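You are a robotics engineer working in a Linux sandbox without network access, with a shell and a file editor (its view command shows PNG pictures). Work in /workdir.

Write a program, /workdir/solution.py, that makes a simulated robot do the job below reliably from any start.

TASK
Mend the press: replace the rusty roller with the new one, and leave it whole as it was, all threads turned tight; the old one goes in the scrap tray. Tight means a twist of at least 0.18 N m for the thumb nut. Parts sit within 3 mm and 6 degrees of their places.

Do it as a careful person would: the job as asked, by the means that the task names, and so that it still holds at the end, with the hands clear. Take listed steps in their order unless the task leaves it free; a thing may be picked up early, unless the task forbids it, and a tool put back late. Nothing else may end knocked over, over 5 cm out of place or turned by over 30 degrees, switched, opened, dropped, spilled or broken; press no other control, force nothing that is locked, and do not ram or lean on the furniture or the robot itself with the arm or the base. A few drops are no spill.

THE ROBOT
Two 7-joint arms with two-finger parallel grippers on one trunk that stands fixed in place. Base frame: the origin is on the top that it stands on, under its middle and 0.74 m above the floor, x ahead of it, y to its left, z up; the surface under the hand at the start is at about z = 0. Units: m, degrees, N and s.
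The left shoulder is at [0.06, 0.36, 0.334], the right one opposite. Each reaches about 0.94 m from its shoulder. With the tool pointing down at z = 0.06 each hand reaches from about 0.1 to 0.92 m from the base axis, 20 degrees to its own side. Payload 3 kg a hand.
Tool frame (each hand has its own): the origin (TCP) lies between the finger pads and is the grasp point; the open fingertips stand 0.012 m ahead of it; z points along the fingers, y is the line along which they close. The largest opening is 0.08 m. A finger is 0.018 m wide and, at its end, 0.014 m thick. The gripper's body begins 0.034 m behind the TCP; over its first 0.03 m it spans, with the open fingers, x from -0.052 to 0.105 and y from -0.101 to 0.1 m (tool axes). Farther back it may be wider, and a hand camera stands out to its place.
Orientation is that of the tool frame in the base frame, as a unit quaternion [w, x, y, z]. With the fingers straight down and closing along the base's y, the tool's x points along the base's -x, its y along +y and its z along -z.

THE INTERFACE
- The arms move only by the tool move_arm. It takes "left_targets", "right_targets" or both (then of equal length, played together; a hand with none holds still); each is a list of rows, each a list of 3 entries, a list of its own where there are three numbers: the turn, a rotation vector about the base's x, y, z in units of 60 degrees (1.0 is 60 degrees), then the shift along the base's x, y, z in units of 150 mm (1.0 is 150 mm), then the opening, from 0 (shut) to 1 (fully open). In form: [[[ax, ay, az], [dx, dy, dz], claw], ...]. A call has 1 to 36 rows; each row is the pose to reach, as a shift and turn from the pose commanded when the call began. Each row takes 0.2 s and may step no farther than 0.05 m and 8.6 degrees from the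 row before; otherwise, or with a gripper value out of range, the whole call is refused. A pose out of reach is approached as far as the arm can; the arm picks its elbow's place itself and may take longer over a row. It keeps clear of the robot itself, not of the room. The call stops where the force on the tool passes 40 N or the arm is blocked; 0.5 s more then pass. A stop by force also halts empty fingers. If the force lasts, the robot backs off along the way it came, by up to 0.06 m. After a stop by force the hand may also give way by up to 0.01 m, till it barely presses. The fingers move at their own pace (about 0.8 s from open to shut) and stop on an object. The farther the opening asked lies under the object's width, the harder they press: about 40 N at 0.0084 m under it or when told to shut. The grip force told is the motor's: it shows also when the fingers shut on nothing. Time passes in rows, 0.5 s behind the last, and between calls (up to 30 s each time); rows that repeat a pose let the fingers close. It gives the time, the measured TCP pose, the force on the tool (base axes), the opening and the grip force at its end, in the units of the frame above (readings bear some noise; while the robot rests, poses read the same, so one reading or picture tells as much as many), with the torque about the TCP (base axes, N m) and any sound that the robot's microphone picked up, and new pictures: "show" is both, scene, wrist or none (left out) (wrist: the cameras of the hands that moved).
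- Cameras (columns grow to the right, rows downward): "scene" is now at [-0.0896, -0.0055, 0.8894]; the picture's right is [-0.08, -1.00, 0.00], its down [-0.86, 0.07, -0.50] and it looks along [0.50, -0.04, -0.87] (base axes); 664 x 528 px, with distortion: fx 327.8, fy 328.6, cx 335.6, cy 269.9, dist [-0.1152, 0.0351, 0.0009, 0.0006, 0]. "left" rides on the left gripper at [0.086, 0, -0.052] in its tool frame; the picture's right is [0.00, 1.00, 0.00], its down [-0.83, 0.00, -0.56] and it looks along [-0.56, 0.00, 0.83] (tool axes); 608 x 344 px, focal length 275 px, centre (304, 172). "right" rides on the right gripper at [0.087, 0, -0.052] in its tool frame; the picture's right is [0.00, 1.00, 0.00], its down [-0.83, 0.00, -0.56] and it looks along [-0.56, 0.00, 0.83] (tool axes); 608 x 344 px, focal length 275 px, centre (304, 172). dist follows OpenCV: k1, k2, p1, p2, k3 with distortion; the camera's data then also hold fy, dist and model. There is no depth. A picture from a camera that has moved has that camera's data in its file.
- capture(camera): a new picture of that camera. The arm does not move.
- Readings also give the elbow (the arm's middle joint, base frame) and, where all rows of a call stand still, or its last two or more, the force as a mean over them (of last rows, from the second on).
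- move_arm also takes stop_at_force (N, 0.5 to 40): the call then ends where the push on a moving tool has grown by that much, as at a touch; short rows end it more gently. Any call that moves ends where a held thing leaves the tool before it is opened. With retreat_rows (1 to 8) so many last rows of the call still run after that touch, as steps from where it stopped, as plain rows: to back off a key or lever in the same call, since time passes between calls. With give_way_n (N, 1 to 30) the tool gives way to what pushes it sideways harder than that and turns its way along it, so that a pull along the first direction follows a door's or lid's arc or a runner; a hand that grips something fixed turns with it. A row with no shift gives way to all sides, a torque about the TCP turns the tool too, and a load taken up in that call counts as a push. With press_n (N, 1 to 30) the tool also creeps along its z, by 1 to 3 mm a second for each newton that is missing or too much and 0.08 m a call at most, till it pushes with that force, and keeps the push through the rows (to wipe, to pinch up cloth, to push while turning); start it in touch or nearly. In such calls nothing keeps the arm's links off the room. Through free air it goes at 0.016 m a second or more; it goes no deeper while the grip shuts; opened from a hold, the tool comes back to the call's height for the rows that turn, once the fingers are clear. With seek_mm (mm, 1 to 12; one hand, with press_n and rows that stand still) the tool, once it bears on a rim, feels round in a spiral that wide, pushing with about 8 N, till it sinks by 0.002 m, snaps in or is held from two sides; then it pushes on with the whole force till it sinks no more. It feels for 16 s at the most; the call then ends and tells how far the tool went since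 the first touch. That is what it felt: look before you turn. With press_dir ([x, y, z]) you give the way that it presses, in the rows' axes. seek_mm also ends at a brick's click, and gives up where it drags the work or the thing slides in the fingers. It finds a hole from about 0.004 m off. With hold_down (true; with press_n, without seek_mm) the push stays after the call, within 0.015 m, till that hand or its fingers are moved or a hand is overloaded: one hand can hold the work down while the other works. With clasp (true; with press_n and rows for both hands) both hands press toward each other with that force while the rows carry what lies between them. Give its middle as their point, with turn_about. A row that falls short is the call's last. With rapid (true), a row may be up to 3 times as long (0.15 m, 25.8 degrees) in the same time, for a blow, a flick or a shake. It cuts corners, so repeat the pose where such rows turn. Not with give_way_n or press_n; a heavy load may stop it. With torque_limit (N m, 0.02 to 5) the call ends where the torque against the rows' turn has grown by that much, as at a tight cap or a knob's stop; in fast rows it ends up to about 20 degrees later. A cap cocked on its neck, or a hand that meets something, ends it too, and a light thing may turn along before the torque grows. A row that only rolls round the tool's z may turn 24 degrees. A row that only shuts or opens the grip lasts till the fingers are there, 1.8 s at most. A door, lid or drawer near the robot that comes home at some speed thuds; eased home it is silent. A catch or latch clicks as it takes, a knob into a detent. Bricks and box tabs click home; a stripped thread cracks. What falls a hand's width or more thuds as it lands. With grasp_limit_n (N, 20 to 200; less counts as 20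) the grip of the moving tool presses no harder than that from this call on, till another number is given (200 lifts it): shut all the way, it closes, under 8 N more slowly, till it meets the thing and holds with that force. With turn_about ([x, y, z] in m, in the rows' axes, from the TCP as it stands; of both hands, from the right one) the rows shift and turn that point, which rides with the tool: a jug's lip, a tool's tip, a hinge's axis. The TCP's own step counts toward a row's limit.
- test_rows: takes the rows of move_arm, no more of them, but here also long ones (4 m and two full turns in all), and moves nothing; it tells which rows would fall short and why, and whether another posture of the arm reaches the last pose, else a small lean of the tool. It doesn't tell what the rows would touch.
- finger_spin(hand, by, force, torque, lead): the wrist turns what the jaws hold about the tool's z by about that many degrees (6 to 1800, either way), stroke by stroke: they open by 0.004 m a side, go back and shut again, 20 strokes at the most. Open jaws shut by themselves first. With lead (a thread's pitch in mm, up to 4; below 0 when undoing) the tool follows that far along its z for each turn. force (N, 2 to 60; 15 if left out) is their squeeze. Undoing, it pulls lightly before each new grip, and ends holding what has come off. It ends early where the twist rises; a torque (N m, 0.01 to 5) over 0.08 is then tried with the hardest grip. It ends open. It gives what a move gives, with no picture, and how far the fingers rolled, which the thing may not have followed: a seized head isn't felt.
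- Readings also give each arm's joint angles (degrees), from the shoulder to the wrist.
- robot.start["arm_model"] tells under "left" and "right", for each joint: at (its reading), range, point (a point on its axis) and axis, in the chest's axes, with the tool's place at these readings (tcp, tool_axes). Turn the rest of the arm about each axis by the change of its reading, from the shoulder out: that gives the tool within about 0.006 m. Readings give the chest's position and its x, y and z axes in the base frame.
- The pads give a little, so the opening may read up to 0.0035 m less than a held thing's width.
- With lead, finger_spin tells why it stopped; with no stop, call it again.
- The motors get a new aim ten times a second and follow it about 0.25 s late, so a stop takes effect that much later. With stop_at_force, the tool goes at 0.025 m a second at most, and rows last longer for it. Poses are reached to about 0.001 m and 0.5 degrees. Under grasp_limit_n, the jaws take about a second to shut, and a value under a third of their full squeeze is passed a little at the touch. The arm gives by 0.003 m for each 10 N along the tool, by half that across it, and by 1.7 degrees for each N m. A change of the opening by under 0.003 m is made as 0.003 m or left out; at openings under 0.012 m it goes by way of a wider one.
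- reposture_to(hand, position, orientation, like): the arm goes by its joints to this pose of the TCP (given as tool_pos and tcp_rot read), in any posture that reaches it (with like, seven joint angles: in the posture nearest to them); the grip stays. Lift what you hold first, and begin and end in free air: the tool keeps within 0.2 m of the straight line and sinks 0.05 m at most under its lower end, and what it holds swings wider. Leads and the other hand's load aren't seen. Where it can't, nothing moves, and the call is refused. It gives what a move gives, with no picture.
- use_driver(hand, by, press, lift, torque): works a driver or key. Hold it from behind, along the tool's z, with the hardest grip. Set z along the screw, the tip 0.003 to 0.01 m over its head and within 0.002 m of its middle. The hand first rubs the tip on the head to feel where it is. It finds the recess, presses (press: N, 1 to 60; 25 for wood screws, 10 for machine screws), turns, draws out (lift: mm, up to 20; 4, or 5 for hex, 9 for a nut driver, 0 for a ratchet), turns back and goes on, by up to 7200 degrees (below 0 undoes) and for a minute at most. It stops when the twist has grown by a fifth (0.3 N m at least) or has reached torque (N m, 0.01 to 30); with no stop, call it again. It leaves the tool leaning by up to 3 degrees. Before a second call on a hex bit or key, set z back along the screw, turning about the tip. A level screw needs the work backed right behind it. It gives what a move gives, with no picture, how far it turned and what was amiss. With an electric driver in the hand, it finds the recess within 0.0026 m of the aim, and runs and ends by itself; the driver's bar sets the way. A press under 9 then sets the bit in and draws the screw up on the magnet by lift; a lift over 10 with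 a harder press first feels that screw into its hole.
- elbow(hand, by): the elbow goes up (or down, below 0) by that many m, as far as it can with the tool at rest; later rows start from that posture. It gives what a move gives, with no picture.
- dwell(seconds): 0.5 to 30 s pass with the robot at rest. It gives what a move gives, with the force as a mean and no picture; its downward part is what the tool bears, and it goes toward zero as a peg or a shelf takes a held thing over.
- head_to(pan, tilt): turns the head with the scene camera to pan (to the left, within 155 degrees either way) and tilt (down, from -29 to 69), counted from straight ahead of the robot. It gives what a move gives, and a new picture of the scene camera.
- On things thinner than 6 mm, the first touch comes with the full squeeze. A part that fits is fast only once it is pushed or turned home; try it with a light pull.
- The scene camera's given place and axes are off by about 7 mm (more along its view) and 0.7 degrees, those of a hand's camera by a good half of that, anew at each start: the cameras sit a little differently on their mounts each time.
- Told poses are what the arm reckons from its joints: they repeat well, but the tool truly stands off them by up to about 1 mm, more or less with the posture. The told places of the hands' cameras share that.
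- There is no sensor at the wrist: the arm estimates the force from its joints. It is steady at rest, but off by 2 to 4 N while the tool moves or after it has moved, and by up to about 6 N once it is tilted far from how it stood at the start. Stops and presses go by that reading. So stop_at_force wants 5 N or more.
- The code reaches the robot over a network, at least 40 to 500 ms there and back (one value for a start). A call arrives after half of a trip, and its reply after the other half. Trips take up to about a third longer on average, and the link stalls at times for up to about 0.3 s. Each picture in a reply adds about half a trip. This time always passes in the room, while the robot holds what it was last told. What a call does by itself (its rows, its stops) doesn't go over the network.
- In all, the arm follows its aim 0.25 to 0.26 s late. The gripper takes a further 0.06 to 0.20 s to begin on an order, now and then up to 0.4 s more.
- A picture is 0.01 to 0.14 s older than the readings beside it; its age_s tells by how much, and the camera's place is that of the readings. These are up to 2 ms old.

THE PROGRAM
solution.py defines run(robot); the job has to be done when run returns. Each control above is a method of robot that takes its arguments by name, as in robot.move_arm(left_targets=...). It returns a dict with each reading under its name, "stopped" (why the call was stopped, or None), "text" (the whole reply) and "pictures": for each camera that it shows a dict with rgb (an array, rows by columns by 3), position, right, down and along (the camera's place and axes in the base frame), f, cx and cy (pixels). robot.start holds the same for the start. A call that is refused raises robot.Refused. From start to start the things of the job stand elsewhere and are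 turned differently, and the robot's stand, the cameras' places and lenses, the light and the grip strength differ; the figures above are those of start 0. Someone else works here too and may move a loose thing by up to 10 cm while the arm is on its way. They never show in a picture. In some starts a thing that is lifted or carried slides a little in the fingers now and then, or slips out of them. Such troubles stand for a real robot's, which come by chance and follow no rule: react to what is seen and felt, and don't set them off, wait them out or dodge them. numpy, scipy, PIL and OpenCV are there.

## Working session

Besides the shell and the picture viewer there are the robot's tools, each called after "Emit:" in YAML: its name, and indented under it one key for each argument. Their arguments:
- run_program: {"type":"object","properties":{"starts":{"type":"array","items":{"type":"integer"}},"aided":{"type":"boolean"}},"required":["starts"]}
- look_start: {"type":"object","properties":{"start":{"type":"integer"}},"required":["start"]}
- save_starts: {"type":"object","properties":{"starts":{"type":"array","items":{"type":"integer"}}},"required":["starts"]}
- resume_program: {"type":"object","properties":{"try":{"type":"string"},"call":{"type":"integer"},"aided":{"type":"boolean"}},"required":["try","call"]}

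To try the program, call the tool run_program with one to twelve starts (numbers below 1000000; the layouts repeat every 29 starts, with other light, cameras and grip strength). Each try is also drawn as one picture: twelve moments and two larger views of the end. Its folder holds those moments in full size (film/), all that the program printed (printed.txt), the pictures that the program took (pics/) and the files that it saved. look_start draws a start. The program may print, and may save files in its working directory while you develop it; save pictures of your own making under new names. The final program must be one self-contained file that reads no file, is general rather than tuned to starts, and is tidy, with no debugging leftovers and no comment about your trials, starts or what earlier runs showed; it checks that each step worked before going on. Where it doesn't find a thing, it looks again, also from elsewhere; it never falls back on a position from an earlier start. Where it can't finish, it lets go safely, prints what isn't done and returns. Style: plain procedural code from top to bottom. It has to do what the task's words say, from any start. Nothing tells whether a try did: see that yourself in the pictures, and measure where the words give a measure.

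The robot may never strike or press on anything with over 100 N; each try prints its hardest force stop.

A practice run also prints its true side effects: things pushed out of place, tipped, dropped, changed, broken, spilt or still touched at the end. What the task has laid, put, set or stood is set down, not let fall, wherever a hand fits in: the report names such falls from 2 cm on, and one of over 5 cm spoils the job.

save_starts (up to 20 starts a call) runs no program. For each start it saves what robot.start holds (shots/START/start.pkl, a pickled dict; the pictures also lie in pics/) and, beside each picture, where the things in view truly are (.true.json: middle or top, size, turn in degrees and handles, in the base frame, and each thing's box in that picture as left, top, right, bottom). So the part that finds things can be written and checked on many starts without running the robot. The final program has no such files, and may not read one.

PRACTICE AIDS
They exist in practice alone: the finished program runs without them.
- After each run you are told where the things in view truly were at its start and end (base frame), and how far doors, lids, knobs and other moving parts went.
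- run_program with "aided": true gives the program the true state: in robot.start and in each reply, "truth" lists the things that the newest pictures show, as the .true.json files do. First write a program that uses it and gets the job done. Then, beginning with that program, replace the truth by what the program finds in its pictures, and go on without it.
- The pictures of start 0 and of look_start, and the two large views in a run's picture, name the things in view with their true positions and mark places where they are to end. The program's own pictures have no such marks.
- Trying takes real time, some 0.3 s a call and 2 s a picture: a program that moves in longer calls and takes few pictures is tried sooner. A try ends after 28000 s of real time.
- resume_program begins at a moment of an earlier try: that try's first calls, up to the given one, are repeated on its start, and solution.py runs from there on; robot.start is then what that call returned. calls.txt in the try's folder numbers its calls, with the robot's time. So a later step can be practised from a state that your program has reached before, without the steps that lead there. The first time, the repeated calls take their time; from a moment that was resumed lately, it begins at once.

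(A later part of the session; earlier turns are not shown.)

View /workdir/v/m.png

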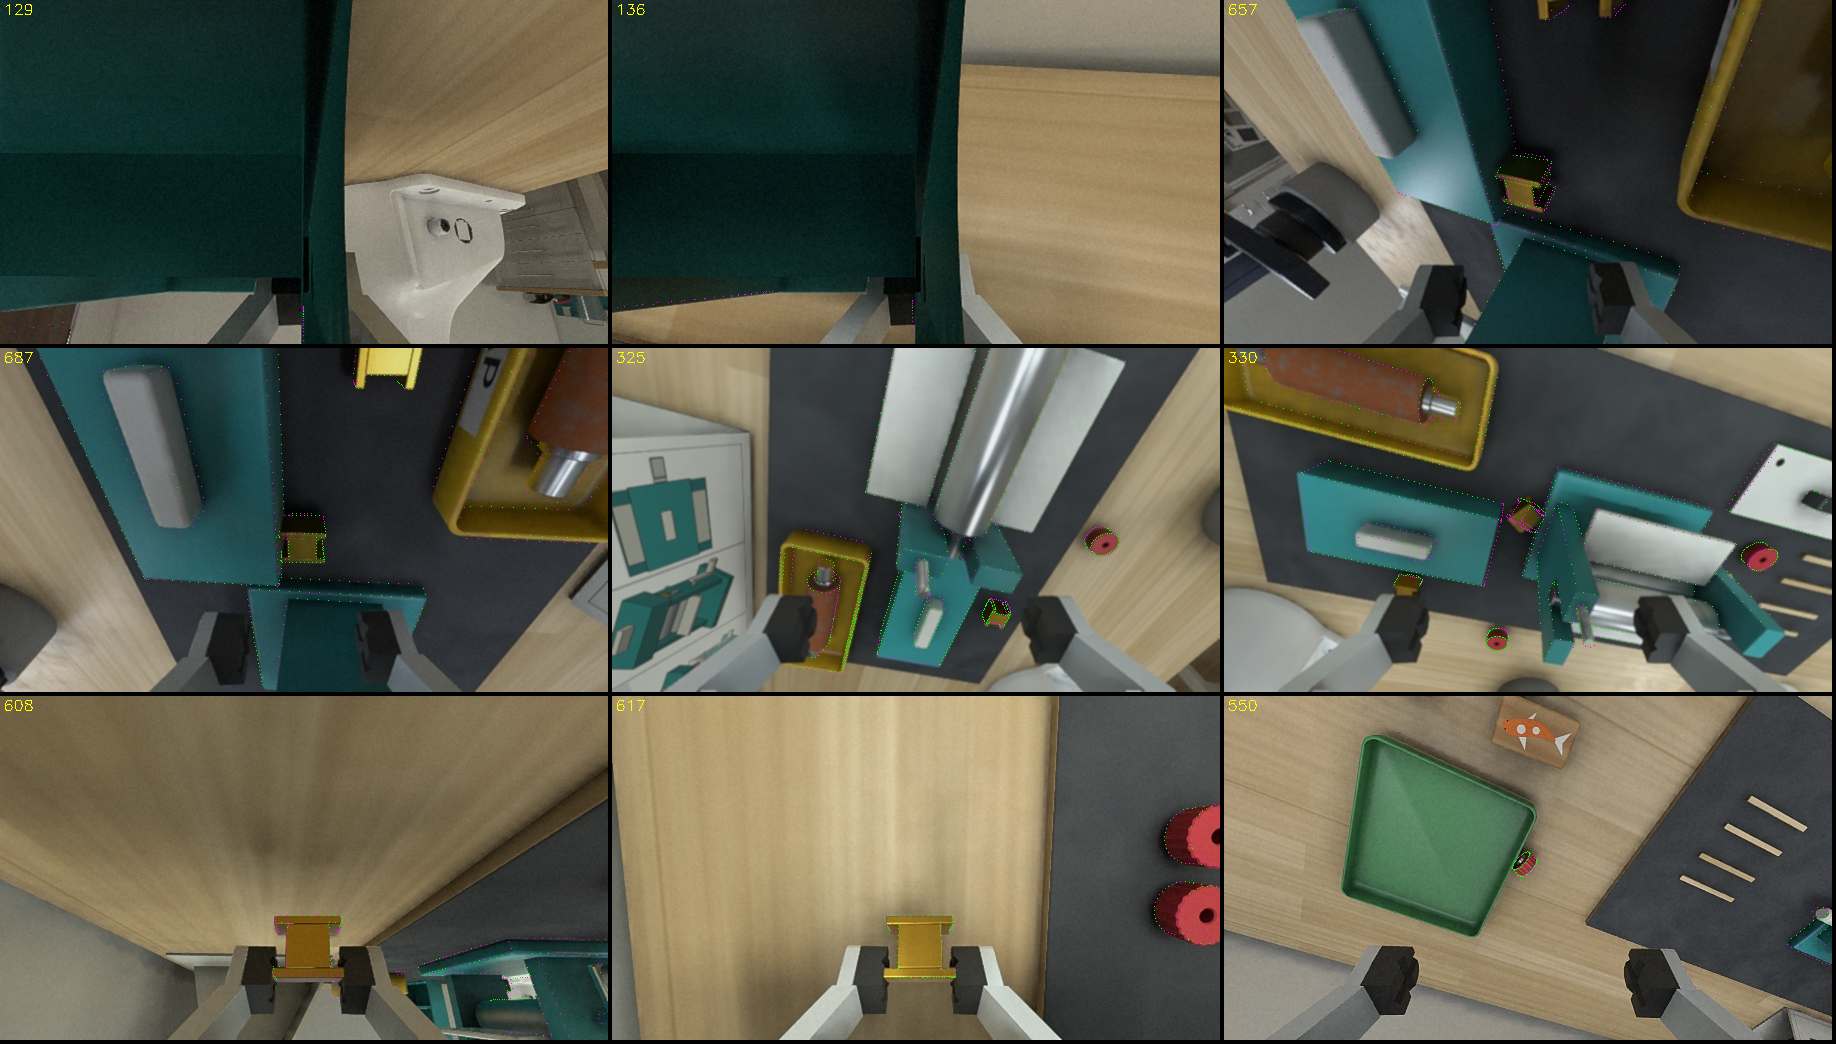

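```bash
cd /workdir; ls; wc -l src/*.py; cat src/a_head.py
```

```text
dev
pics
runs
shots
solution.py
src
start0
v
  320 src/a_head.py
  353 src/b_vision.py
  216 src/c_motion.py
  193 src/d_look.py
  453 src/e_task.py
 1535 total
"""Mend the die press: take it apart, change the roller, and put it together again.

Every thing is modelled by boxes and rods. The hand cameras find a thing by its colours and fit
its edges; the arms take it, carry it, feel it into its seat and look whether it sits there.
Lengths are in metres and angles in radians, except where a name or a comment says otherwise.
"""
from contextlib import suppress
from types import SimpleNamespace

import cv2
import numpy as np
from scipy.spatial import ConvexHull
from scipy.spatial.transform import Rotation

MM, DEG = 0.001, np.pi / 180
X, Y, Z = np.eye(3)
TEAL, RED, YELLOW, RUST, WHITE, STEEL, BLACK, WOOD, OTHER = range(9)
SIDES = {'right': -1, 'left': 1}
MAT = 9 * MM        # thickness of the mat on the table
CELL = 4 * MM       # grid of the table's map
HOVER = 0.06        # height from which a thing is looked at before it is taken
GAPE = 15 * MM      # by how much the fingers open wider than a thing that they go round
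TIGHT = 0.3         # N m
BACKSWING = 75 * DEG  # how far from its middle the wrist begins a stroke on a thumb nut

# By how much three shifts and three turns may be off.
FLAT = np.array([4 * MM, 4 * MM, 0, 0, 0, 4 * DEG])
FREE = np.array([4 * MM] * 3 + [6 * DEG] * 3)
HELD = np.array([1.5 * MM, 0.5 * MM, 3 * MM, 0.5 * DEG, 3 * DEG, 0.5 * DEG])
SHIFTED = np.array([5 * MM] * 3 + [0] * 3)

inv, norm = np.linalg.inv, np.linalg.norm
job = SimpleNamespace()


class Setback(Exception):
    """A step did not work, but it can be begun again."""


class NoView(Setback):
    """The hand's camera cannot be brought to a place."""


class GiveUp(Exception):
    """The job cannot be finished."""


# ---------------------------------------------------------------- geometry

def pose(place=(0, 0, 0), turn=(0, 0, 0)):
    """The 4 x 4 matrix (or stack of them) for a place and a rotation vector."""
    place, turn = np.broadcast_arrays(np.array(place, float), np.array(turn, float))
    out = np.zeros(place.shape[:-1] + (4, 4))
    out[..., :3, :3] = Rotation.from_rotvec(turn.copy()).as_matrix()
    out[..., :3, 3], out[..., 3, 3] = place, 1
    return out


def nudged(start, shift=(0, 0, 0), turn=(0, 0, 0)):
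    """A pose shifted, and turned about its own origin, in base axes."""
    out = pose(turn=turn) @ start
    out[..., :3, 3] = start[..., :3, 3] + shift
    return out


def aim(place, yaw=0.0, pitch=0.0):
    """A tool pose with the fingers down, leaning about the line of the jaws and turned about the vertical."""
    return pose(place, yaw * Z) @ pose(turn=np.multiply.outer(np.pi + pitch, Y))


def apply(frame, points):
    """Points carried by a pose, or by each of a stack of poses."""
    return points @ frame[..., :3, :3].swapaxes(-1, -2) + (frame[:, None, :3, 3] if frame.ndim > 2 else frame[:3, 3])


def between(first, second):
    """The shift and the rotation vector that lead from one pose to another."""
    turn = Rotation.from_matrix(second[:3, :3] @ first[:3, :3].T).as_rotvec()
    return second[:3, 3] - first[:3, 3], turn


def box(colour, x, y, z):
    """A solid from three ranges in millimetres."""
    low, high = np.array([x, y, z], float).T * MM
    return colour, (low + high) / 2, abs(high - low) / 2, None


def rod(colour, axis, middle, radius, half_length):
    """A cylinder along one of the axes, in millimetres."""
    half = np.where(np.arange(3) == axis, half_length, radius) * MM
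    return colour, np.array(middle) * MM, half, axis


def within(solids, points, margin=0.0):
    """Which of the points lie inside the solids, grown by the margin."""
    found = np.zeros(len(points), bool)
    for _, middle, half, axis in solids:
        off = points - middle
        inside = (abs(off) < half + margin).all(1)
        if axis is not None:
            inside &= norm(np.delete(off, axis, 1), axis=1) < half[axis - 1] + margin
        found |= inside
    return found


def cast(things, origins, rays, shrink=0.0):
    """How far along each ray the first solid lies, and its colour."""
    origins, rays = np.broadcast_arrays(origins, rays)
    depth, colours = np.full(len(rays), np.inf), np.full(len(rays), OTHER)
    lengths = norm(rays, axis=1)
    for thing in things:
        aside = norm(np.cross(apply(thing.pose, thing.middle) - origins, rays), axis=1)
        near = np.flatnonzero(aside < thing.radius * lengths)
        start, ray = apply(inv(thing.pose), origins[near]), rays[near] @ thing.pose[:3, :3] + 1e-12
        for colour, middle, half, axis in thing.solids:
            half, off = half - shrink, start - middle
            one, two = (-half - off) / ray, (half - off) / ray
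            enter, leave = np.minimum(one, two).max(1), np.maximum(one, two).min(1)
            if axis is not None:
                off, flat = np.delete(off, axis, 1), np.delete(ray, axis, 1)
                a, b = (flat * flat).sum(1), (off * flat).sum(1)
                root = b * b - a * ((off * off).sum(1) - half[axis - 1] ** 2)
                enter = np.maximum(enter, (-b - np.sqrt(abs(root))) / a)
                leave = np.where(root > 0, np.minimum(leave, (-b + np.sqrt(abs(root))) / a), -1)
            hit = (leave > enter) & (enter > 0) & (enter < depth[near])
            depth[near[hit]], colours[near[hit]] = enter[hit], colour
    return depth, colours


def spread(half, spacing):
    """Evenly spaced values between -half and half, as a column."""
    count = max(2, int(2 * half / spacing))
    return ((np.arange(count) + 0.5) * 2 / count - 1)[:, None] * half


def creases(solids, spacing):
    """Points on the sharp edges of joined solids, and the edges' directions there."""
    axes, rows = np.eye(3), []
    for _, middle, half, axis in solids:
        for k in range(3) if axis is None else [axis]:
            u, v, w = axes[k - 2], axes[k - 1], axes[k]
            for a in (-1, 1):
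                if axis is None:
                    run = middle + spread(0.9 * half[k], spacing) * w
                    rows += [np.broadcast_arrays(run + (a * u + b * v) * half, w, a * u, b * v)
                             for b in (-1, 1)]
                else:
                    angle = spread(np.pi, min(0.8, spacing / half[k - 1]))
                    out = np.cos(angle) * u + np.sin(angle) * v
                    rows += [np.broadcast_arrays(middle + (out + a * w) * half, np.cross(w, out), out, a * w)]
    points, along, one, two = (np.vstack(column) for column in zip(*rows))
    beyond, left, right = (within(solids, points + 0.2 * MM * way) for way in (one + two, one - two, two - one))
    sharp = np.where(beyond, left != right, left == right)
    return points[sharp], along[sharp]


def skin(thing, spacing):
    """Points on a thing as seen from its six sides, the side that each faces, and its colour."""
    rows = []
    for k in range(3):
        first, second = (spread(thing.half[k - i], spacing) * np.eye(3)[k - i] for i in (1, 2))
        sheet = (first[:, None] + second).reshape(-1, 3) + thing.middle
        for side in (np.eye(3)[k], -np.eye(3)[k]):
            depth, colours = cast([thing], sheet + side, -side)
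            hit = depth < np.inf
            rows.append((sheet[hit] + (1 - depth[hit, None]) * side, np.tile(side, (hit.sum(), 1)), colours[hit]))
    columns = [np.concatenate(column) for column in zip(*rows)]
    order = np.random.default_rng(0).permutation(len(columns[0]))
    return [column[order] for column in columns]


def shape(solids, at=np.eye(4)):
    """Solids with a pose and their bounds."""
    low = np.min([middle - half for _, middle, half, _ in solids], 0)
    high = np.max([middle + half for _, middle, half, _ in solids], 0)
    return SimpleNamespace(solids=solids, pose=at, middle=(low + high) / 2, half=(high - low) / 2,
                           radius=norm(high - low) / 2)


def model(name, solids, round_about=None, **traits):
    """A thing that can be looked for. Its pose is None while it is unseen or sits on the press.

    round_about is the axis of a round thing; twins are the turns after which it looks the same.
    """
    thing = shape(solids, None)
    thing.name, thing.round_about, thing.lost, thing.seated = name, round_about, False, False
    thing.creases = creases(solids, 1.2 * MM + thing.radius / 25)
    thing.skin = skin(shape(solids), thing.radius / 8)
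    thing.twins = pose(turn=[0 * Z, np.pi * Z])
    if round_about is not None:
        spins = pose(turn=np.arange(360)[:, None] * DEG * np.eye(3)[round_about])
        thing.twins = (thing.twins[:, None] @ spins).reshape(-1, 4, 4)
    vars(thing).update({'faces': 1, **traits})
    return thing


def centre(thing):
    return apply(thing.pose, thing.middle)


def lowest(thing, place):
    """The height of a thing's lowest point at a pose, or at each of a stack of poses."""
    return apply(place, thing.creases[0])[..., 2].min(-1)


def upright(thing, place):
    """The cosine of a thing's lean at a pose, or at each of a stack of poses. A roller may lie rolled."""
    return np.hypot(place[..., 2, 0], place[..., 2, 2]) if thing.round_about == 1 else place[..., 2, 2]


def nearest(thing, place, like):
    """Of the poses in which a thing looks the same as at place, the one that is turned most like another."""
    options = place @ thing.twins
    return options[np.einsum('nij,ij->n', options[:, :3, :3], like[:3, :3]).argmax()]


def apart(thing, first, second):
    """By how much two poses of a thing differ at its far ends."""
    shift, turn = between(first, nearest(thing, second, first))
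    return norm(shift) + thing.radius * norm(turn)


# ---------------------------------------------------------------- the things of the job

def part(name, solids, seat, grip, rim, entry=0, faces=6, seated=True, **traits):
    """A removable part, in millimetres and degrees.

    seat: its place on the press. grip: for work on the press, the height on it where the fingers close,
    the hand's turn there and its width between them. rim: how far over its seat it can first touch the
    press on its way down. entry: how far over its seat it comes to rest unscrewed. faces: on how many
    sides it can lie.
    """
    height, jaws, width = np.array(grip) * (MM, DEG, MM)
    return model(name, solids, seat=pose(np.array(seat) * MM), grip=aim(height * Z, jaws), width=width,
                 rim=rim * MM, entry=entry * MM, faces=faces, seated=seated, **traits)


def roller(name, colour, seated):
    solids = [rod(colour, 1, (0, 0, 0), 15.9, 46.5), rod(STEEL, 1, (0, 0, 0), 10, 52.3),
              rod(STEEL, 1, (0, 0, 0), 7.3, 68.8)]
    return part(name, solids, (0, 0, 93), (3, 90, 32), 40, faces=1, seated=seated, round_about=1)


def press_model():
    """The press with the parts that sit on it."""
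    solids = [box(TEAL, (-60, 60), (-74.5, 74.5), (0, 11.5)), rod(STEEL, 1, (0, 0, 56), 15.7, 50),
              rod(STEEL, 1, (0, -76, 56), 4, 9), box(STEEL, (-6, 6), (-89, -84), (20, 62)),
              rod(WHITE, 1, (0, -105, 26), 7, 14)]
    for s in (-1, 1):
        solids += [box(TEAL, (-32, 32), (53 * s, 67 * s), (11.5, 85.5)),
                   box(TEAL, (8, 32), (53 * s, 67 * s), (85.5, 122)),
                   box(TEAL, (-32, -8), (53 * s, 67 * s), (85.5, 122)),
                   box(WHITE, (18 * s, 58 * s), (-53, 53), (68, 71)),
                   rod(STEEL, 2, (20 * s, 60 * s, 133), 3, 11)]
    solids += [(colour, middle + thing.seat[:3, 3], half, axis)
               for thing in job.parts if thing.seated for colour, middle, half, axis in thing.solids]
    return model('press', solids)


def make_things():
    cover = [box(TEAL, (-37.5, 37.5), (-77.5, 77.5), (29, 32)), box(WHITE, (-7, 7), (-27.5, 27.5), (32, 50))]
    cover += [box(TEAL, (34.5 * s, 37.5 * s), (-77.5, 77.5), (0, 32)) for s in (-1, 1)]
    cover += [box(TEAL, (-37.5, 37.5), (74.5 * s, 77.5 * s), (0, 32)) for s in (-1, 1)]
    plate = [box(WHITE, (-32, 32), (-72, 72), (0, 8)), box(BLACK, (-6.5, 6.5), (-18.5, 18.5), (8, 26))]
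    nut = [rod(RED, 2, (0, 0, 10), 13.15, 6), rod(STEEL, 2, (0, 0, 2), 7, 2)]
    block = [box(YELLOW, (-7.5, 7.5), (-7.5, 7.5), (0, 22))]
    block += [box(YELLOW, (-12, 12), (7.5 * s, 10.3 * s), (5.5, 22)) for s in (-1, 1)]
    tray = [box(YELLOW, (-40, 40), (-90, 90), (0, 4))]
    tray += [box(YELLOW, (37 * s, 40 * s), (-90, 90), (4, 28)) for s in (-1, 1)]
    tray += [box(YELLOW, (-37, 37), (87 * s, 90 * s), (4, 28)) for s in (-1, 1)]
    job.cover = part('cover', cover, (0, 0, 122), (46, 90, 14), 25)
    job.plate = part('top plate', plate, (0, 0, 122.5), (21.5, 90, 14), 22)
    job.nuts = [part(f'{side} thumb nut', nut, (20 * s, 60 * s, 130), (16, 90, 27), 14, entry=6, round_about=2)
                for side, s in SIDES.items()]
    job.blocks = [part(f'{side} bearing block', block, (0, 60 * s, 100), (23, 0, 21), 23) for side, s in SIDES.items()]
    job.old, job.new = roller('rusty roller', RUST, True), roller('new roller', STEEL, False)
    job.parts = [job.cover, job.plate, *job.nuts, *job.blocks, job.old, job.new]
    job.press, job.tray = press_model(), model('scrap tray', tray)
    straight = (abs(job.tray.creases[0][:, :2]) < job.tray.half[:2] - 9 * MM).any(1)
    job.tray.creases = [column[straight] for column in job.tray.creases]


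def set_seated(thing, seated):
    """Makes a part a piece of the press, or a thing of its own again."""
    thing.seated, thing.pose = seated, None if seated else job.press.pose @ thing.seat
    vars(job.press).update(vars(press_model()), pose=job.press.pose)


def known(*besides):
    """The loose things whose places are known."""
    return [thing for thing in [job.press, job.tray, *job.parts]
            if thing.pose is not None and not any(thing is other for other in besides)]


def fingers(tool, gap):
    """The two fingers, as far as they can hide something from the hand's camera."""
    g = gap / 2 / MM
    pads = [box(BLACK, (-11, 11), (g * s, (g + 16) * s), (-40, 13)) for s in (-1, 1)]
    links = [box(WHITE, (-12, 12), ((g + 8) * s, (g + 40) * s), (-50, -4)) for s in (-1, 1)]
    return shape(pads + links, tool)


def pads_model():
    """The rubber pads on the wide open fingers, with their sharp outer edges."""
    pads = model('pads', [box(BLACK, x, (42 * s, y * s), (-5.3, 9.9))
                          for x, y in (((-8.75, 8.75), 48.75), ((7, 8.75), 49.65)) for s in (-1, 1)])
    points, along = creases(pads.solids, 0.7 * MM)
    outer = abs(points[:, 1]) > 43 * MM
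    pads.creases = points[outer], along[outer]
    return pads


def hand_points(gap):
    """Points on the fingers, the gripper's body, its camera and the wrist, for an opening or for each of many."""
    body = [np.mgrid[-52:40:9j, -101:101:18j, -100:-34:2j], np.mgrid[40:108:7j, -30:30:6j, -75:-34:2j],
            np.mgrid[-55:55:3j, -55:55:3j, -160:-100:3j], np.mgrid[-100:100:6j, -100:100:6j, -270:-160:3j]]
    finger = [np.mgrid[-9:9:4j, 0:14:3j, -10:12:2j], np.mgrid[-10:10:4j, 0:26:4j, -34:-10:2j]]
    body, finger = (np.hstack([grid.reshape(3, -1) for grid in grids]).T * MM for grids in (body, finger))
    sides = np.repeat([0, 0.5, -0.5], [len(body), len(finger), len(finger)])
    return np.vstack([body, finger, finger * (1, -1, 1)]) + np.multiply.outer(gap, sides[:, None] * Y)
```

```bash
cd /workdir; sed -n 1,520p src/e_task.py
```

```text
# ---------------------------------------------------------------- taking and putting

def stances(thing, holds, gap, most, step):
    """For each of a stack of holds, the lean of the hand that sets the thing down most upright. Angles in degrees."""
    pitches, rolls = np.mgrid[-30:61:step, -36:37:step].reshape(2, -1) * DEG
    tools = aim(0 * Z, 0, pitches) @ pose(turn=rolls[:, None] * X)
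    tools = tools[tools[:, 2, 2] < -np.cos(most * DEG)]
    corners = thing.creases[0][ConvexHull(thing.creases[0]).vertices]
    room = apply(tools, hand_points(gap))[..., 2].min(1) - (apply(holds, corners) @ tools[:, 2, :3].T).min(1)
    merit = upright(thing, tools @ holds[:, None]) - 0.02 * tools[:, 2, 2] + 200 * np.minimum(room - 1.5 * MM, 0)
    return tools[merit.argmax(1)]


def pinch(thing, grips):
    """Centres grips on a part. Gives them, its widths there, and the share of the pads that bears on it."""
    pad = np.mgrid[-9:9:8j, 0:1, -8:12:9j].reshape(3, -1).T * MM
    gaps = np.array([cast([shape(thing.solids)], apply(grips, pad - 0.04 * side * Y).reshape(-1, 3),
                          np.repeat(side * grips[:, :3, 1], len(pad), 0))[0] for side in (1, -1)])
    gaps = np.minimum(gaps, 1).reshape(2, len(grips), len(pad))
    one, other = least = gaps.min(2)
    bearing = (gaps < least[..., None] + 0.7 * MM).all(0)[:, norm(pad - 2 * MM * Z, axis=1) < 8 * MM].mean(1)
    return grips @ pose((one - other)[:, None] / 2 * Y), 0.08 - one - other, bearing


def crowding(tools, widths, heights):
    """A cost for tool poses in which the open hand comes near what stands on the table."""
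    into, near = (clash(tools, widths + GAPE, layer) + MM for layer in (heights, cv2.dilate(heights, np.ones((3, 3)))))
    return 3000 * into.clip(0) + 300 * near.clip(0, 0.01)


def judge(thing, grips, heights):
    """Those of many grips that can hold a part where it lies, its widths there, and their costs.

    The cheapest let the hand turn the part most of the way upright. Only a small part may be taken askew.
    """
    grips, widths, bearing = pinch(thing, grips[(thing.pose @ grips)[:, 2, 2] < -0.55])
    off = norm(apply(inv(grips), thing.middle[None])[:, 0] - 4 * MM * Z, axis=1)
    good = np.flatnonzero((widths > MM) & (widths < 0.066) & ((bearing > 0.15) | (off < 6 * MM)))
    hands = apply(grips[good], hand_points(widths[good] + GAPE))
    good = good[~within(thing.solids, hands.reshape(-1, 3), MM).reshape(hands.shape[:2]).any(1)]
    costs = (2 * ramp(bearing, 0.6, 0) + 8 * (bearing < 0.15) + 60 * off)[good]
    grips, widths, holds, tools = grips[good], widths[good], inv(grips[good]), thing.pose @ grips[good]
    costs += 12 * np.arccos(upright(thing, stances(thing, holds, 0.04, 52, 4) @ holds).clip(-1, 1))
    return grips, widths, costs + 8 + 4 * tools[:, 2, 2] + crowding(tools, widths, heights)


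def makeshift_grips(thing, heights, count=20000):
    """Grips for a part that lies badly, with widths and costs: random ones, then more near the best of them."""
    draw = job.random
    spots = pose(thing.middle + draw.triangular(-1.5, 0, 1.5, (count, 3)) * thing.half)
    jaws = pose(turn=draw.choice([0 * Z, Z, X], count) * 90 * DEG)
    leans = pose(turn=draw.uniform(-np.pi, np.pi, (count, 1)) * Y)
    wobble = pose(turn=draw.normal(size=(count, 3)) * 30 * DEG * draw.integers(2, size=(count, 1)))
    grips = draw.choice(thing.twins, count) @ spots @ jaws @ leans @ wobble
    found = [judge(thing, grips, heights)]
    for scale in (1, 1, 0.5):
        grips, _, costs = found[-1]
        best = np.tile(grips[np.argsort(costs)[:60]], (30, 1, 1))
        best = np.vstack([best, best @ pose(turn=np.pi * Z)])
        shifts, turns = draw.normal(size=(2, len(best), 3)) * scale
        turns[draw.random(len(best)) < 0.6] *= Y
        found.append(judge(thing, best @ pose(shifts * 3 * MM, turns * 12 * DEG), heights))
    return found


def best_hold(thing, place):
    """The part's pose in the tool frame and its width there, for the grip that best suits how it lies."""
    grips = pose(turn=np.arange(0, 360, 15 if thing.round_about == 2 else 180)[:, None] * DEG * Z) @ thing.grip
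    costs = (thing.round_about is None) * (twist(job.press.pose @ thing.seat @ grips) / (150 * DEG)) ** 4
    widths, heights = np.full(len(grips), thing.width), skyline(thing, job.hindered // 2)
    if not thing.seated:
        proper = grips, widths, costs + crowding(place @ grips, widths, heights)
        grips, widths, costs = map(np.concatenate, zip(proper, *makeshift_grips(thing, heights)))
    tools = place @ grips
    costs += strain(tools) + job.setbacks * np.sin(7 * twist(tools) + job.setbacks) / 8
    free = (costs < 100) & (tools[:, 2, 2] < -0.55) & (clash(tools @ pose(-HOVER * Z), widths + GAPE, heights) < 0)
    for _ in range(25):
        k = np.where(free, costs, np.inf).argmin()
        if free[k] and reachable(tools[k]):
            return inv(grips[k]), widths[k]
        free &= np.einsum('nij,ij->n', tools[:, :3, :3], tools[k, :3, :3]) < 2.95
    job.cramped, job.hindered = True, job.hindered + 1
    raise Setback(f'the hand cannot get at the {thing.name}')


def lift(height, way=Z):
    """Raises the hand in a straight line, giving way where it binds."""
    level = job.tool[:3, 3] @ way + height
    for _ in range(4):
        place = measured()[:3, 3]
        if not touch(place + (level - place @ way) * way - job.tool[:3, 3], 14, 4.5 * MM):
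            return
    raise Setback('the hand is caught')


def back_off():
    """Takes the empty fingers far enough from a thing to see it."""
    lift(HOVER / 2, -job.tool[:3, 2])
    line(job.tool @ pose(-HOVER / 2 * Z))


def miss(thing, words):
    thing.lost = not thing.seated
    back_off()
    raise Setback(words)


def reach_for(thing):
    """Hovers over a part till it is seen to lie still, and lowers the open fingers round it."""
    for _ in range(5):
        if thing.lost:
            find(thing)
        place = job.press.pose @ thing.seat if thing.seated else nearest(thing, thing.pose, job.press.pose)
        use_hand_for(place[:3, 3], job.press.pose[:3, 3])
        if not thing.seated:
            thing.pose = place
            check_on(job.press)
        hold, width = best_hold(thing, place)
        over = place @ inv(hold) @ pose(-HOVER * Z)
        travel(nudged(over, clash(over[None], width + GAPE, job.clutter).clip(0) * Z), width + GAPE)
        if not creep(over):
            miss(thing, f'the hand met something over the {thing.name}')
        if still_there(job.press if thing.seated else thing, look()):
            break
    else:
        raise Setback(f'the {thing.name} does not lie still')
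    if thing.seated:
        set_seated(thing, False)
    tool = thing.pose @ inv(hold)
    line(tool @ pose((0.01 - HOVER) * Z))
    if not creep(tool):
        job.hindered += 1
        miss(thing, f'the fingers met something on their way to the {thing.name}')
    return hold, width


def on_stud(thing):
    """Whether the thing is a thumb nut that sits on its stud."""
    x, y, z = thing.pose[:3, 3] - (job.press.pose @ thing.seat)[:3, 3]
    return thing.entry > 0 and np.hypot(x, y) < 4 * MM and z < thing.rim - 2 * MM


def unscrew(nut):
    stopped = ''
    for _ in range(6):
        stopped = stopped or spin(nut, -720, force=30, torque=0.6)
    if 'come off' not in stopped:
        miss(nut, f'the {nut.name} does not come off')


def take(thing):
    """Grips a part, unscrews it if need be, and lifts it clear."""
    hold, width = reach_for(thing)
    if on_stud(thing):
        unscrew(thing)
    set_jaws(0)
    if not 0.4 * width < reading('finger_gap') < width + 4 * MM:
        set_jaws(width + GAPE)
        miss(thing, f'the fingers did not get the {thing.name}')
    job.held, job.hold, job.span, job.hindered = thing, hold, reading('finger_gap'), 0
    lift(thing.rim + 5 * MM)
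    check_hold(look())


def release():
    job.held = None
    set_jaws(job.span + 9 * MM)
    back_off()


def set_down(place):
    """Lowers the held thing to a place till it bears, and lets go."""
    thing = job.held
    travel(nudged(place @ inv(job.hold), 0.03 * Z))
    check_hold(look())
    line(nudged(place @ inv(job.hold), 0.025 * Z))
    for _ in range(2):
        touch((place[2, 3] - thing.pose[2, 3] - 8 * MM) * Z)
        if thing.pose[2, 3] > place[2, 3] + 3 * MM:
            check_hold(look())
        thing.lost |= upright(thing, place) < np.cos(8 * DEG)
        if thing.pose[2, 3] < place[2, 3] + (0.016 if thing.lost else 4 * MM):
            thing.pose = nudged(place, (thing.pose[:3, 3] - place[:3, 3]) * (1, 1, 0))
            release()
            return
    elsewhere = norm(job.cells[..., :2] - place[:2, 3], axis=2) > 0.03
    job.bare, job.open = job.bare & elsewhere, job.open & elsewhere
    lift(0.02)
    raise Setback(f'something lies under the {thing.name}')


def parking(thing, shunned):
    """A free place for the held thing near the press: on the mat, or with wide room if it has to be turned."""
    unused, heights = tops(thing) == -np.inf, cv2.dilate(skyline(thing), np.ones((5, 5)))
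    room = depth_in(job.bare & unused) + depth_in(job.open & ~job.mat & unused)
    spots = (job.cells + job.floor[..., None] * Z)[::2, ::2][room[::2, ::2] > thing.half.min()]
    spots = spots[in_range(spots, job.hand)]
    for other in shunned:
        spots = spots[norm(spots - centre(other), axis=1) > other.radius + thing.radius + 0.1]
    footprint = np.mgrid[-1:1:5j, -1:1:9j, -1:1:2j].reshape(3, -1).T * thing.half + thing.middle
    sides = pose(turn=np.arange(4)[:, None] * 90 * DEG * Z) @ nudged(job.press.pose, -job.press.pose[:3, 3])
    for most in (52, 30):
        stance = stances(thing, job.hold[None], job.span + GAPE, most, 1)[0]
        stance[:3, 3] = -apply(stance @ job.hold, thing.middle) * (1, 1, 0) - lowest(thing, stance @ job.hold) * Z
        tools = (pose(spots)[:, None] @ sides @ stance).reshape(-1, 4, 4)
        tools = tools[abs(twist(tools)) < 140 * DEG]
        clearance = on_map(room, apply(tools @ job.hold, footprint)).min(1)
        plain = min(-stance[2, 2], upright(thing, stance @ job.hold)) > np.cos(20 * DEG)
        liking = 0.03 * job.mat if plain else 0.3 * np.minimum(depth_in(heights < 0.05), 0.14)
        merit = np.minimum(clearance, 0.028 + 0.01 * job.setbacks) + on_map(liking, tools[:, :3, 3])
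        merit -= 0.01 * strain(tools) + 0.04 * norm(tools[:, :2, 3] - job.press.pose[:2, 3], axis=1)
        tools = tools[[k for k in np.argsort(-merit) if clearance[k] > CELL]]
        tools = np.vstack([some[clash(some, job.span + GAPE, heights) < 2 * MM] for some in np.array_split(tools, 20)])
        for tool in tools[[k ** 3 for k in range(16) if k ** 3 < len(tools)]]:
            if reachable(tool):
                return tool @ job.hold
    job.cramped = True
    raise Setback(f'there is no free place for the {thing.name}')


def park(*shunned):
    """Sets the held thing down in a free place, far from any shunned thing. If not upright, it tips over there."""
    thing = job.held
    set_down(parking(thing, shunned))
    if thing.lost:
        find(thing)
    else:
        still_there(thing, look())


def make_room(thing):
    """Moves the nearest loose part away from one that the hand cannot get at."""
    others = [other for other in known(thing, job.press, job.tray) if not in_tray(other)]
    gaps = [norm(apply(other.pose, other.creases[0]) - centre(thing), axis=1).min() for other in others]
    if min(gaps, default=1) < thing.radius + 0.05:
        take(others[np.argmin(gaps)])
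        park(thing)


def sink(thing, level):
    """Lowers the held part till it bears, going along with what guides it. Gives its height over the level."""
    aside, height = 0 * Z, thing.pose[2, 3] - level
    for _ in range(5):
        if not touch(aside - (height + 9 * MM) * Z):
            lift(thing.rim + 0.012)
            raise Setback(f'the {thing.name} found nothing to rest on')
        check_hold(look(), ignore=2 * MM)
        before, height = height, thing.pose[2, 3] - level
        if height < 2.5 * MM or height > before - MM or thing.rim - 6 * MM < height + thing.entry < thing.rim + 2 * MM:
            break
        aside = 1.5 * (measured()[:3, 3] - job.tool[:3, 3]) * (1, 1, 0)
    return height


def check_grip(thing):
    """Makes sure that the held part sits in the fingers as the work on the press needs it."""
    (x, _, z), turn = between(nearest(thing, inv(thing.grip), job.hold), job.hold)
    if thing.lost or abs(x) > 4 * MM or abs(z - 2 * MM) > 5 * MM or norm(turn) > 8 * DEG:
        raise Setback(f'the {thing.name} has to be set down and taken afresh')


def line_up(thing):
    """Brings the held part over its seat, measures both again where they can be seen, and gives the seat."""
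    check_grip(thing)
    for _ in range(4):
        seat = job.press.pose @ thing.seat
        if thing.round_about or abs(twist(seat @ inv(job.hold))) > 150 * DEG:
            yaw = easy_yaw(seat[:3, 3]) + (BACKSWING if thing.entry else 0)
            seat = nearest(thing, seat, aim(seat[:3, 3], yaw) @ job.hold)
        clear = centre(job.press)[2] + job.press.half[2] + thing.half[2] - thing.middle[2] + 0.012
        travel(nudged(seat @ inv(job.hold), (clear - seat[2, 3]) * Z))
        view, before = look(), job.press.pose
        check_hold(view)
        check_grip(thing)
        hides_press = thing.half[0] > 0.02
        if hides_press or still_there(job.press, view):
            return job.press.pose @ inv(before) @ seat
    raise Setback('the press does not stand still')


def insert(thing):
    """Feels the held part into its seat. Each miss makes the offsets near it less likely."""
    lever = thing.half[1]
    for _ in range(2):
        seat = line_up(thing)
        scale = job.random.choice([1, 1, 2], (600, 1))
        offsets = job.random.normal(size=(600, 3)) * scale * (MM, MM, 0.4 * DEG * lever)
        offsets[0], belief = 0, np.ones(600)
        catches = np.exp(-(norm(offsets[:, None] - offsets, axis=2) / MM) ** 2)
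        for attempt in range(14):
            x, y, turn = offsets[(catches @ belief).argmax() if attempt else 0]
            over = nudged(seat, (x, y, thing.rim + 3 * MM), turn / lever * Z) @ inv(job.hold)
            line(raised(over, job.tool[2, 3]))
            height = sink(thing, seat[2, 3] + thing.entry)
            if height < 2.5 * MM:
                return
            shift, turn = between(seat, thing.pose)
            belief *= 1 - 0.85 * np.exp(-(norm(offsets - (*shift[:2], turn[2] * lever), axis=1) / MM) ** 2)
            lift(max(2 * MM, thing.rim + 3 * MM - thing.entry - height))
    raise Setback(f'the {thing.name} does not go in')


def tighten(nut):
    """Screws the held nut down till the twist rises, and checks that it has come down on the plate."""
    job.held = None
    seat, height = job.press.pose @ nut.seat, nut.entry
    for _ in range(6):
        stopped = spin(nut, 720, torque=TIGHT)
        nut.pose = nudged(seat, max(0, height - 2 * MM) * Z)
        place = job.tool[:3, 3] * (1, 1, 0) + (nut.pose @ nut.grip)[2, 3] * Z
        line(aim(place, easy_yaw(place) + BACKSWING))
        settle([look()], nut, np.array([0.7 * MM, 0.7 * MM, 2 * MM, 0, 0, 0]))
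        height = nut.pose[2, 3] - seat[2, 3]
        if stopped:
            break
    if 'torque asked' not in stopped or height > 2 * MM:
        miss(nut, f'the {nut.name} did not screw down')
    back_off()


# ---------------------------------------------------------------- the steps of the job

def on_table(thing):
    level = upright(thing, thing.pose) > np.cos(8 * DEG)
    return level and lowest(thing, thing.pose) < on_map(job.floor, centre(thing)) + 2 * MM


def take_off(thing):
    if thing.seated or not on_table(thing):
        take(thing)
        park()


def in_tray(thing):
    return (abs(apply(inv(job.tray.pose), centre(thing)) - job.tray.middle) < (0.03, 0.04, 0.015)).all()


def scrap(thing):
    if not thing.seated and in_tray(thing):
        return
    take(thing)
    check_grip(thing)
    for _ in range(4):
        bed = nearest(thing, job.tray.pose @ pose(0.02 * Z), aim(0 * Z, easy_yaw(centre(job.tray))) @ job.hold)
        travel(nudged(bed @ inv(job.hold), (HOVER + 0.04) * Z) @ pose(0.03 * X))
        if still_there(job.tray, look()):
            break
    else:
        raise Setback('the scrap tray does not stand still')
    set_down(nearest(thing, job.tray.pose @ pose(0.02 * Z), bed))
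    still_there(thing, look())
    if not in_tray(thing):
        raise Setback(f'the {thing.name} is not in the scrap tray')


def confirm_scrapped(thing):
    if not check_on(thing):
        check_on(job.tray)
    scrap(thing)


def put_on(thing):
    take(thing)
    insert(thing)
    if thing.entry:
        tighten(thing)
    else:
        release()
    thing.pose = job.press.pose @ thing.seat
    quality = settle([look()], thing, FREE / 3)
    if quality < 0.3 or apart(thing, job.press.pose @ thing.seat, thing.pose) > 5 * MM:
        thing.lost = True
        raise Setback(f'the {thing.name} is not seen in its seat')
    thing.lost = False
    set_seated(thing, True)


def insist(step, thing):
    """Does a step. After a setback, it puts down what it holds, looks round again and begins anew."""
    job.setbacks = job.hindered = 0
    while job.setbacks < 18:
        job.favoured = 'left' if job.setbacks % 5 > 2 else 'right'
        try:
            unwind()
            if job.held:
                park()
            for other in job.parts:
                if other.lost:
                    find(other)
            if job.hindered % 2 and not thing.seated:
                make_room(thing)
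            return step(thing)
        except Setback as setback:
            print(f'Trying again: {setback}.')
            job.setbacks += 1
    raise GiveUp(f'the {thing.name} cannot be dealt with')


def let_go():
    """Sets down what the hand holds, in a free place if there is one, and takes the hand away."""
    for attempt in range(5):
        with suppress(Setback):
            if job.held and attempt < 3:
                unwind()
                park()
            while job.held:
                level = job.tool[2, 3]
                if not touch(-level * Z, 10) or job.tool[2, 3] > level - 2 * MM:
                    release()
            if attempt:
                unwind()
            return rest()
    print('Not done: the hand could not be taken clear.')


def set_up(robot):
    job.robot, job.reply, job.held, job.random = robot, robot.start, None, np.random.default_rng(0)
    job.arms, job.cramped, job.setbacks, job.mounts = robot.start['arm_model'], False, 0, {}
    for job.hand in SIDES:
        picture = robot.start['pictures'][job.hand]
        told = pose(picture['position'])
        told[:3, :3] = np.array([picture['right'], picture['down'], picture['along']]).T
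        job.mounts[job.hand] = inv(measured()) @ told
    make_things()
    blank_map()


def steps():
    out = [(locate, thing, f'find the {thing.name}') for thing in [job.tray, job.new]]
    out += [(take_off, thing, f'take off the {thing.name}') for thing in [job.cover, *job.nuts, job.plate, *job.blocks]]
    out.append((scrap, job.old, 'put the rusty roller in the scrap tray'))
    out += [(put_on, thing, f'put on the {thing.name}')
            for thing in [job.new, *job.blocks[::-1], job.plate, *job.nuts[::-1], job.cover]]
    return out + [(confirm_scrapped, job.old, 'see that the rusty roller lies in the scrap tray')]


def run(robot):
    set_up(robot)
    left = steps()
    try:
        for hand in ('left', 'right'):
            take_hand(hand)
            rest()
        survey()
        while left:
            insist(*left[0][:2])
            left.pop(0)
        print('The press is mended.')
    except Exception as reason:
        print(f'Stopping: {reason}. Not done: {"; ".join(words for _, _, words in left)}.')
    let_go()
```

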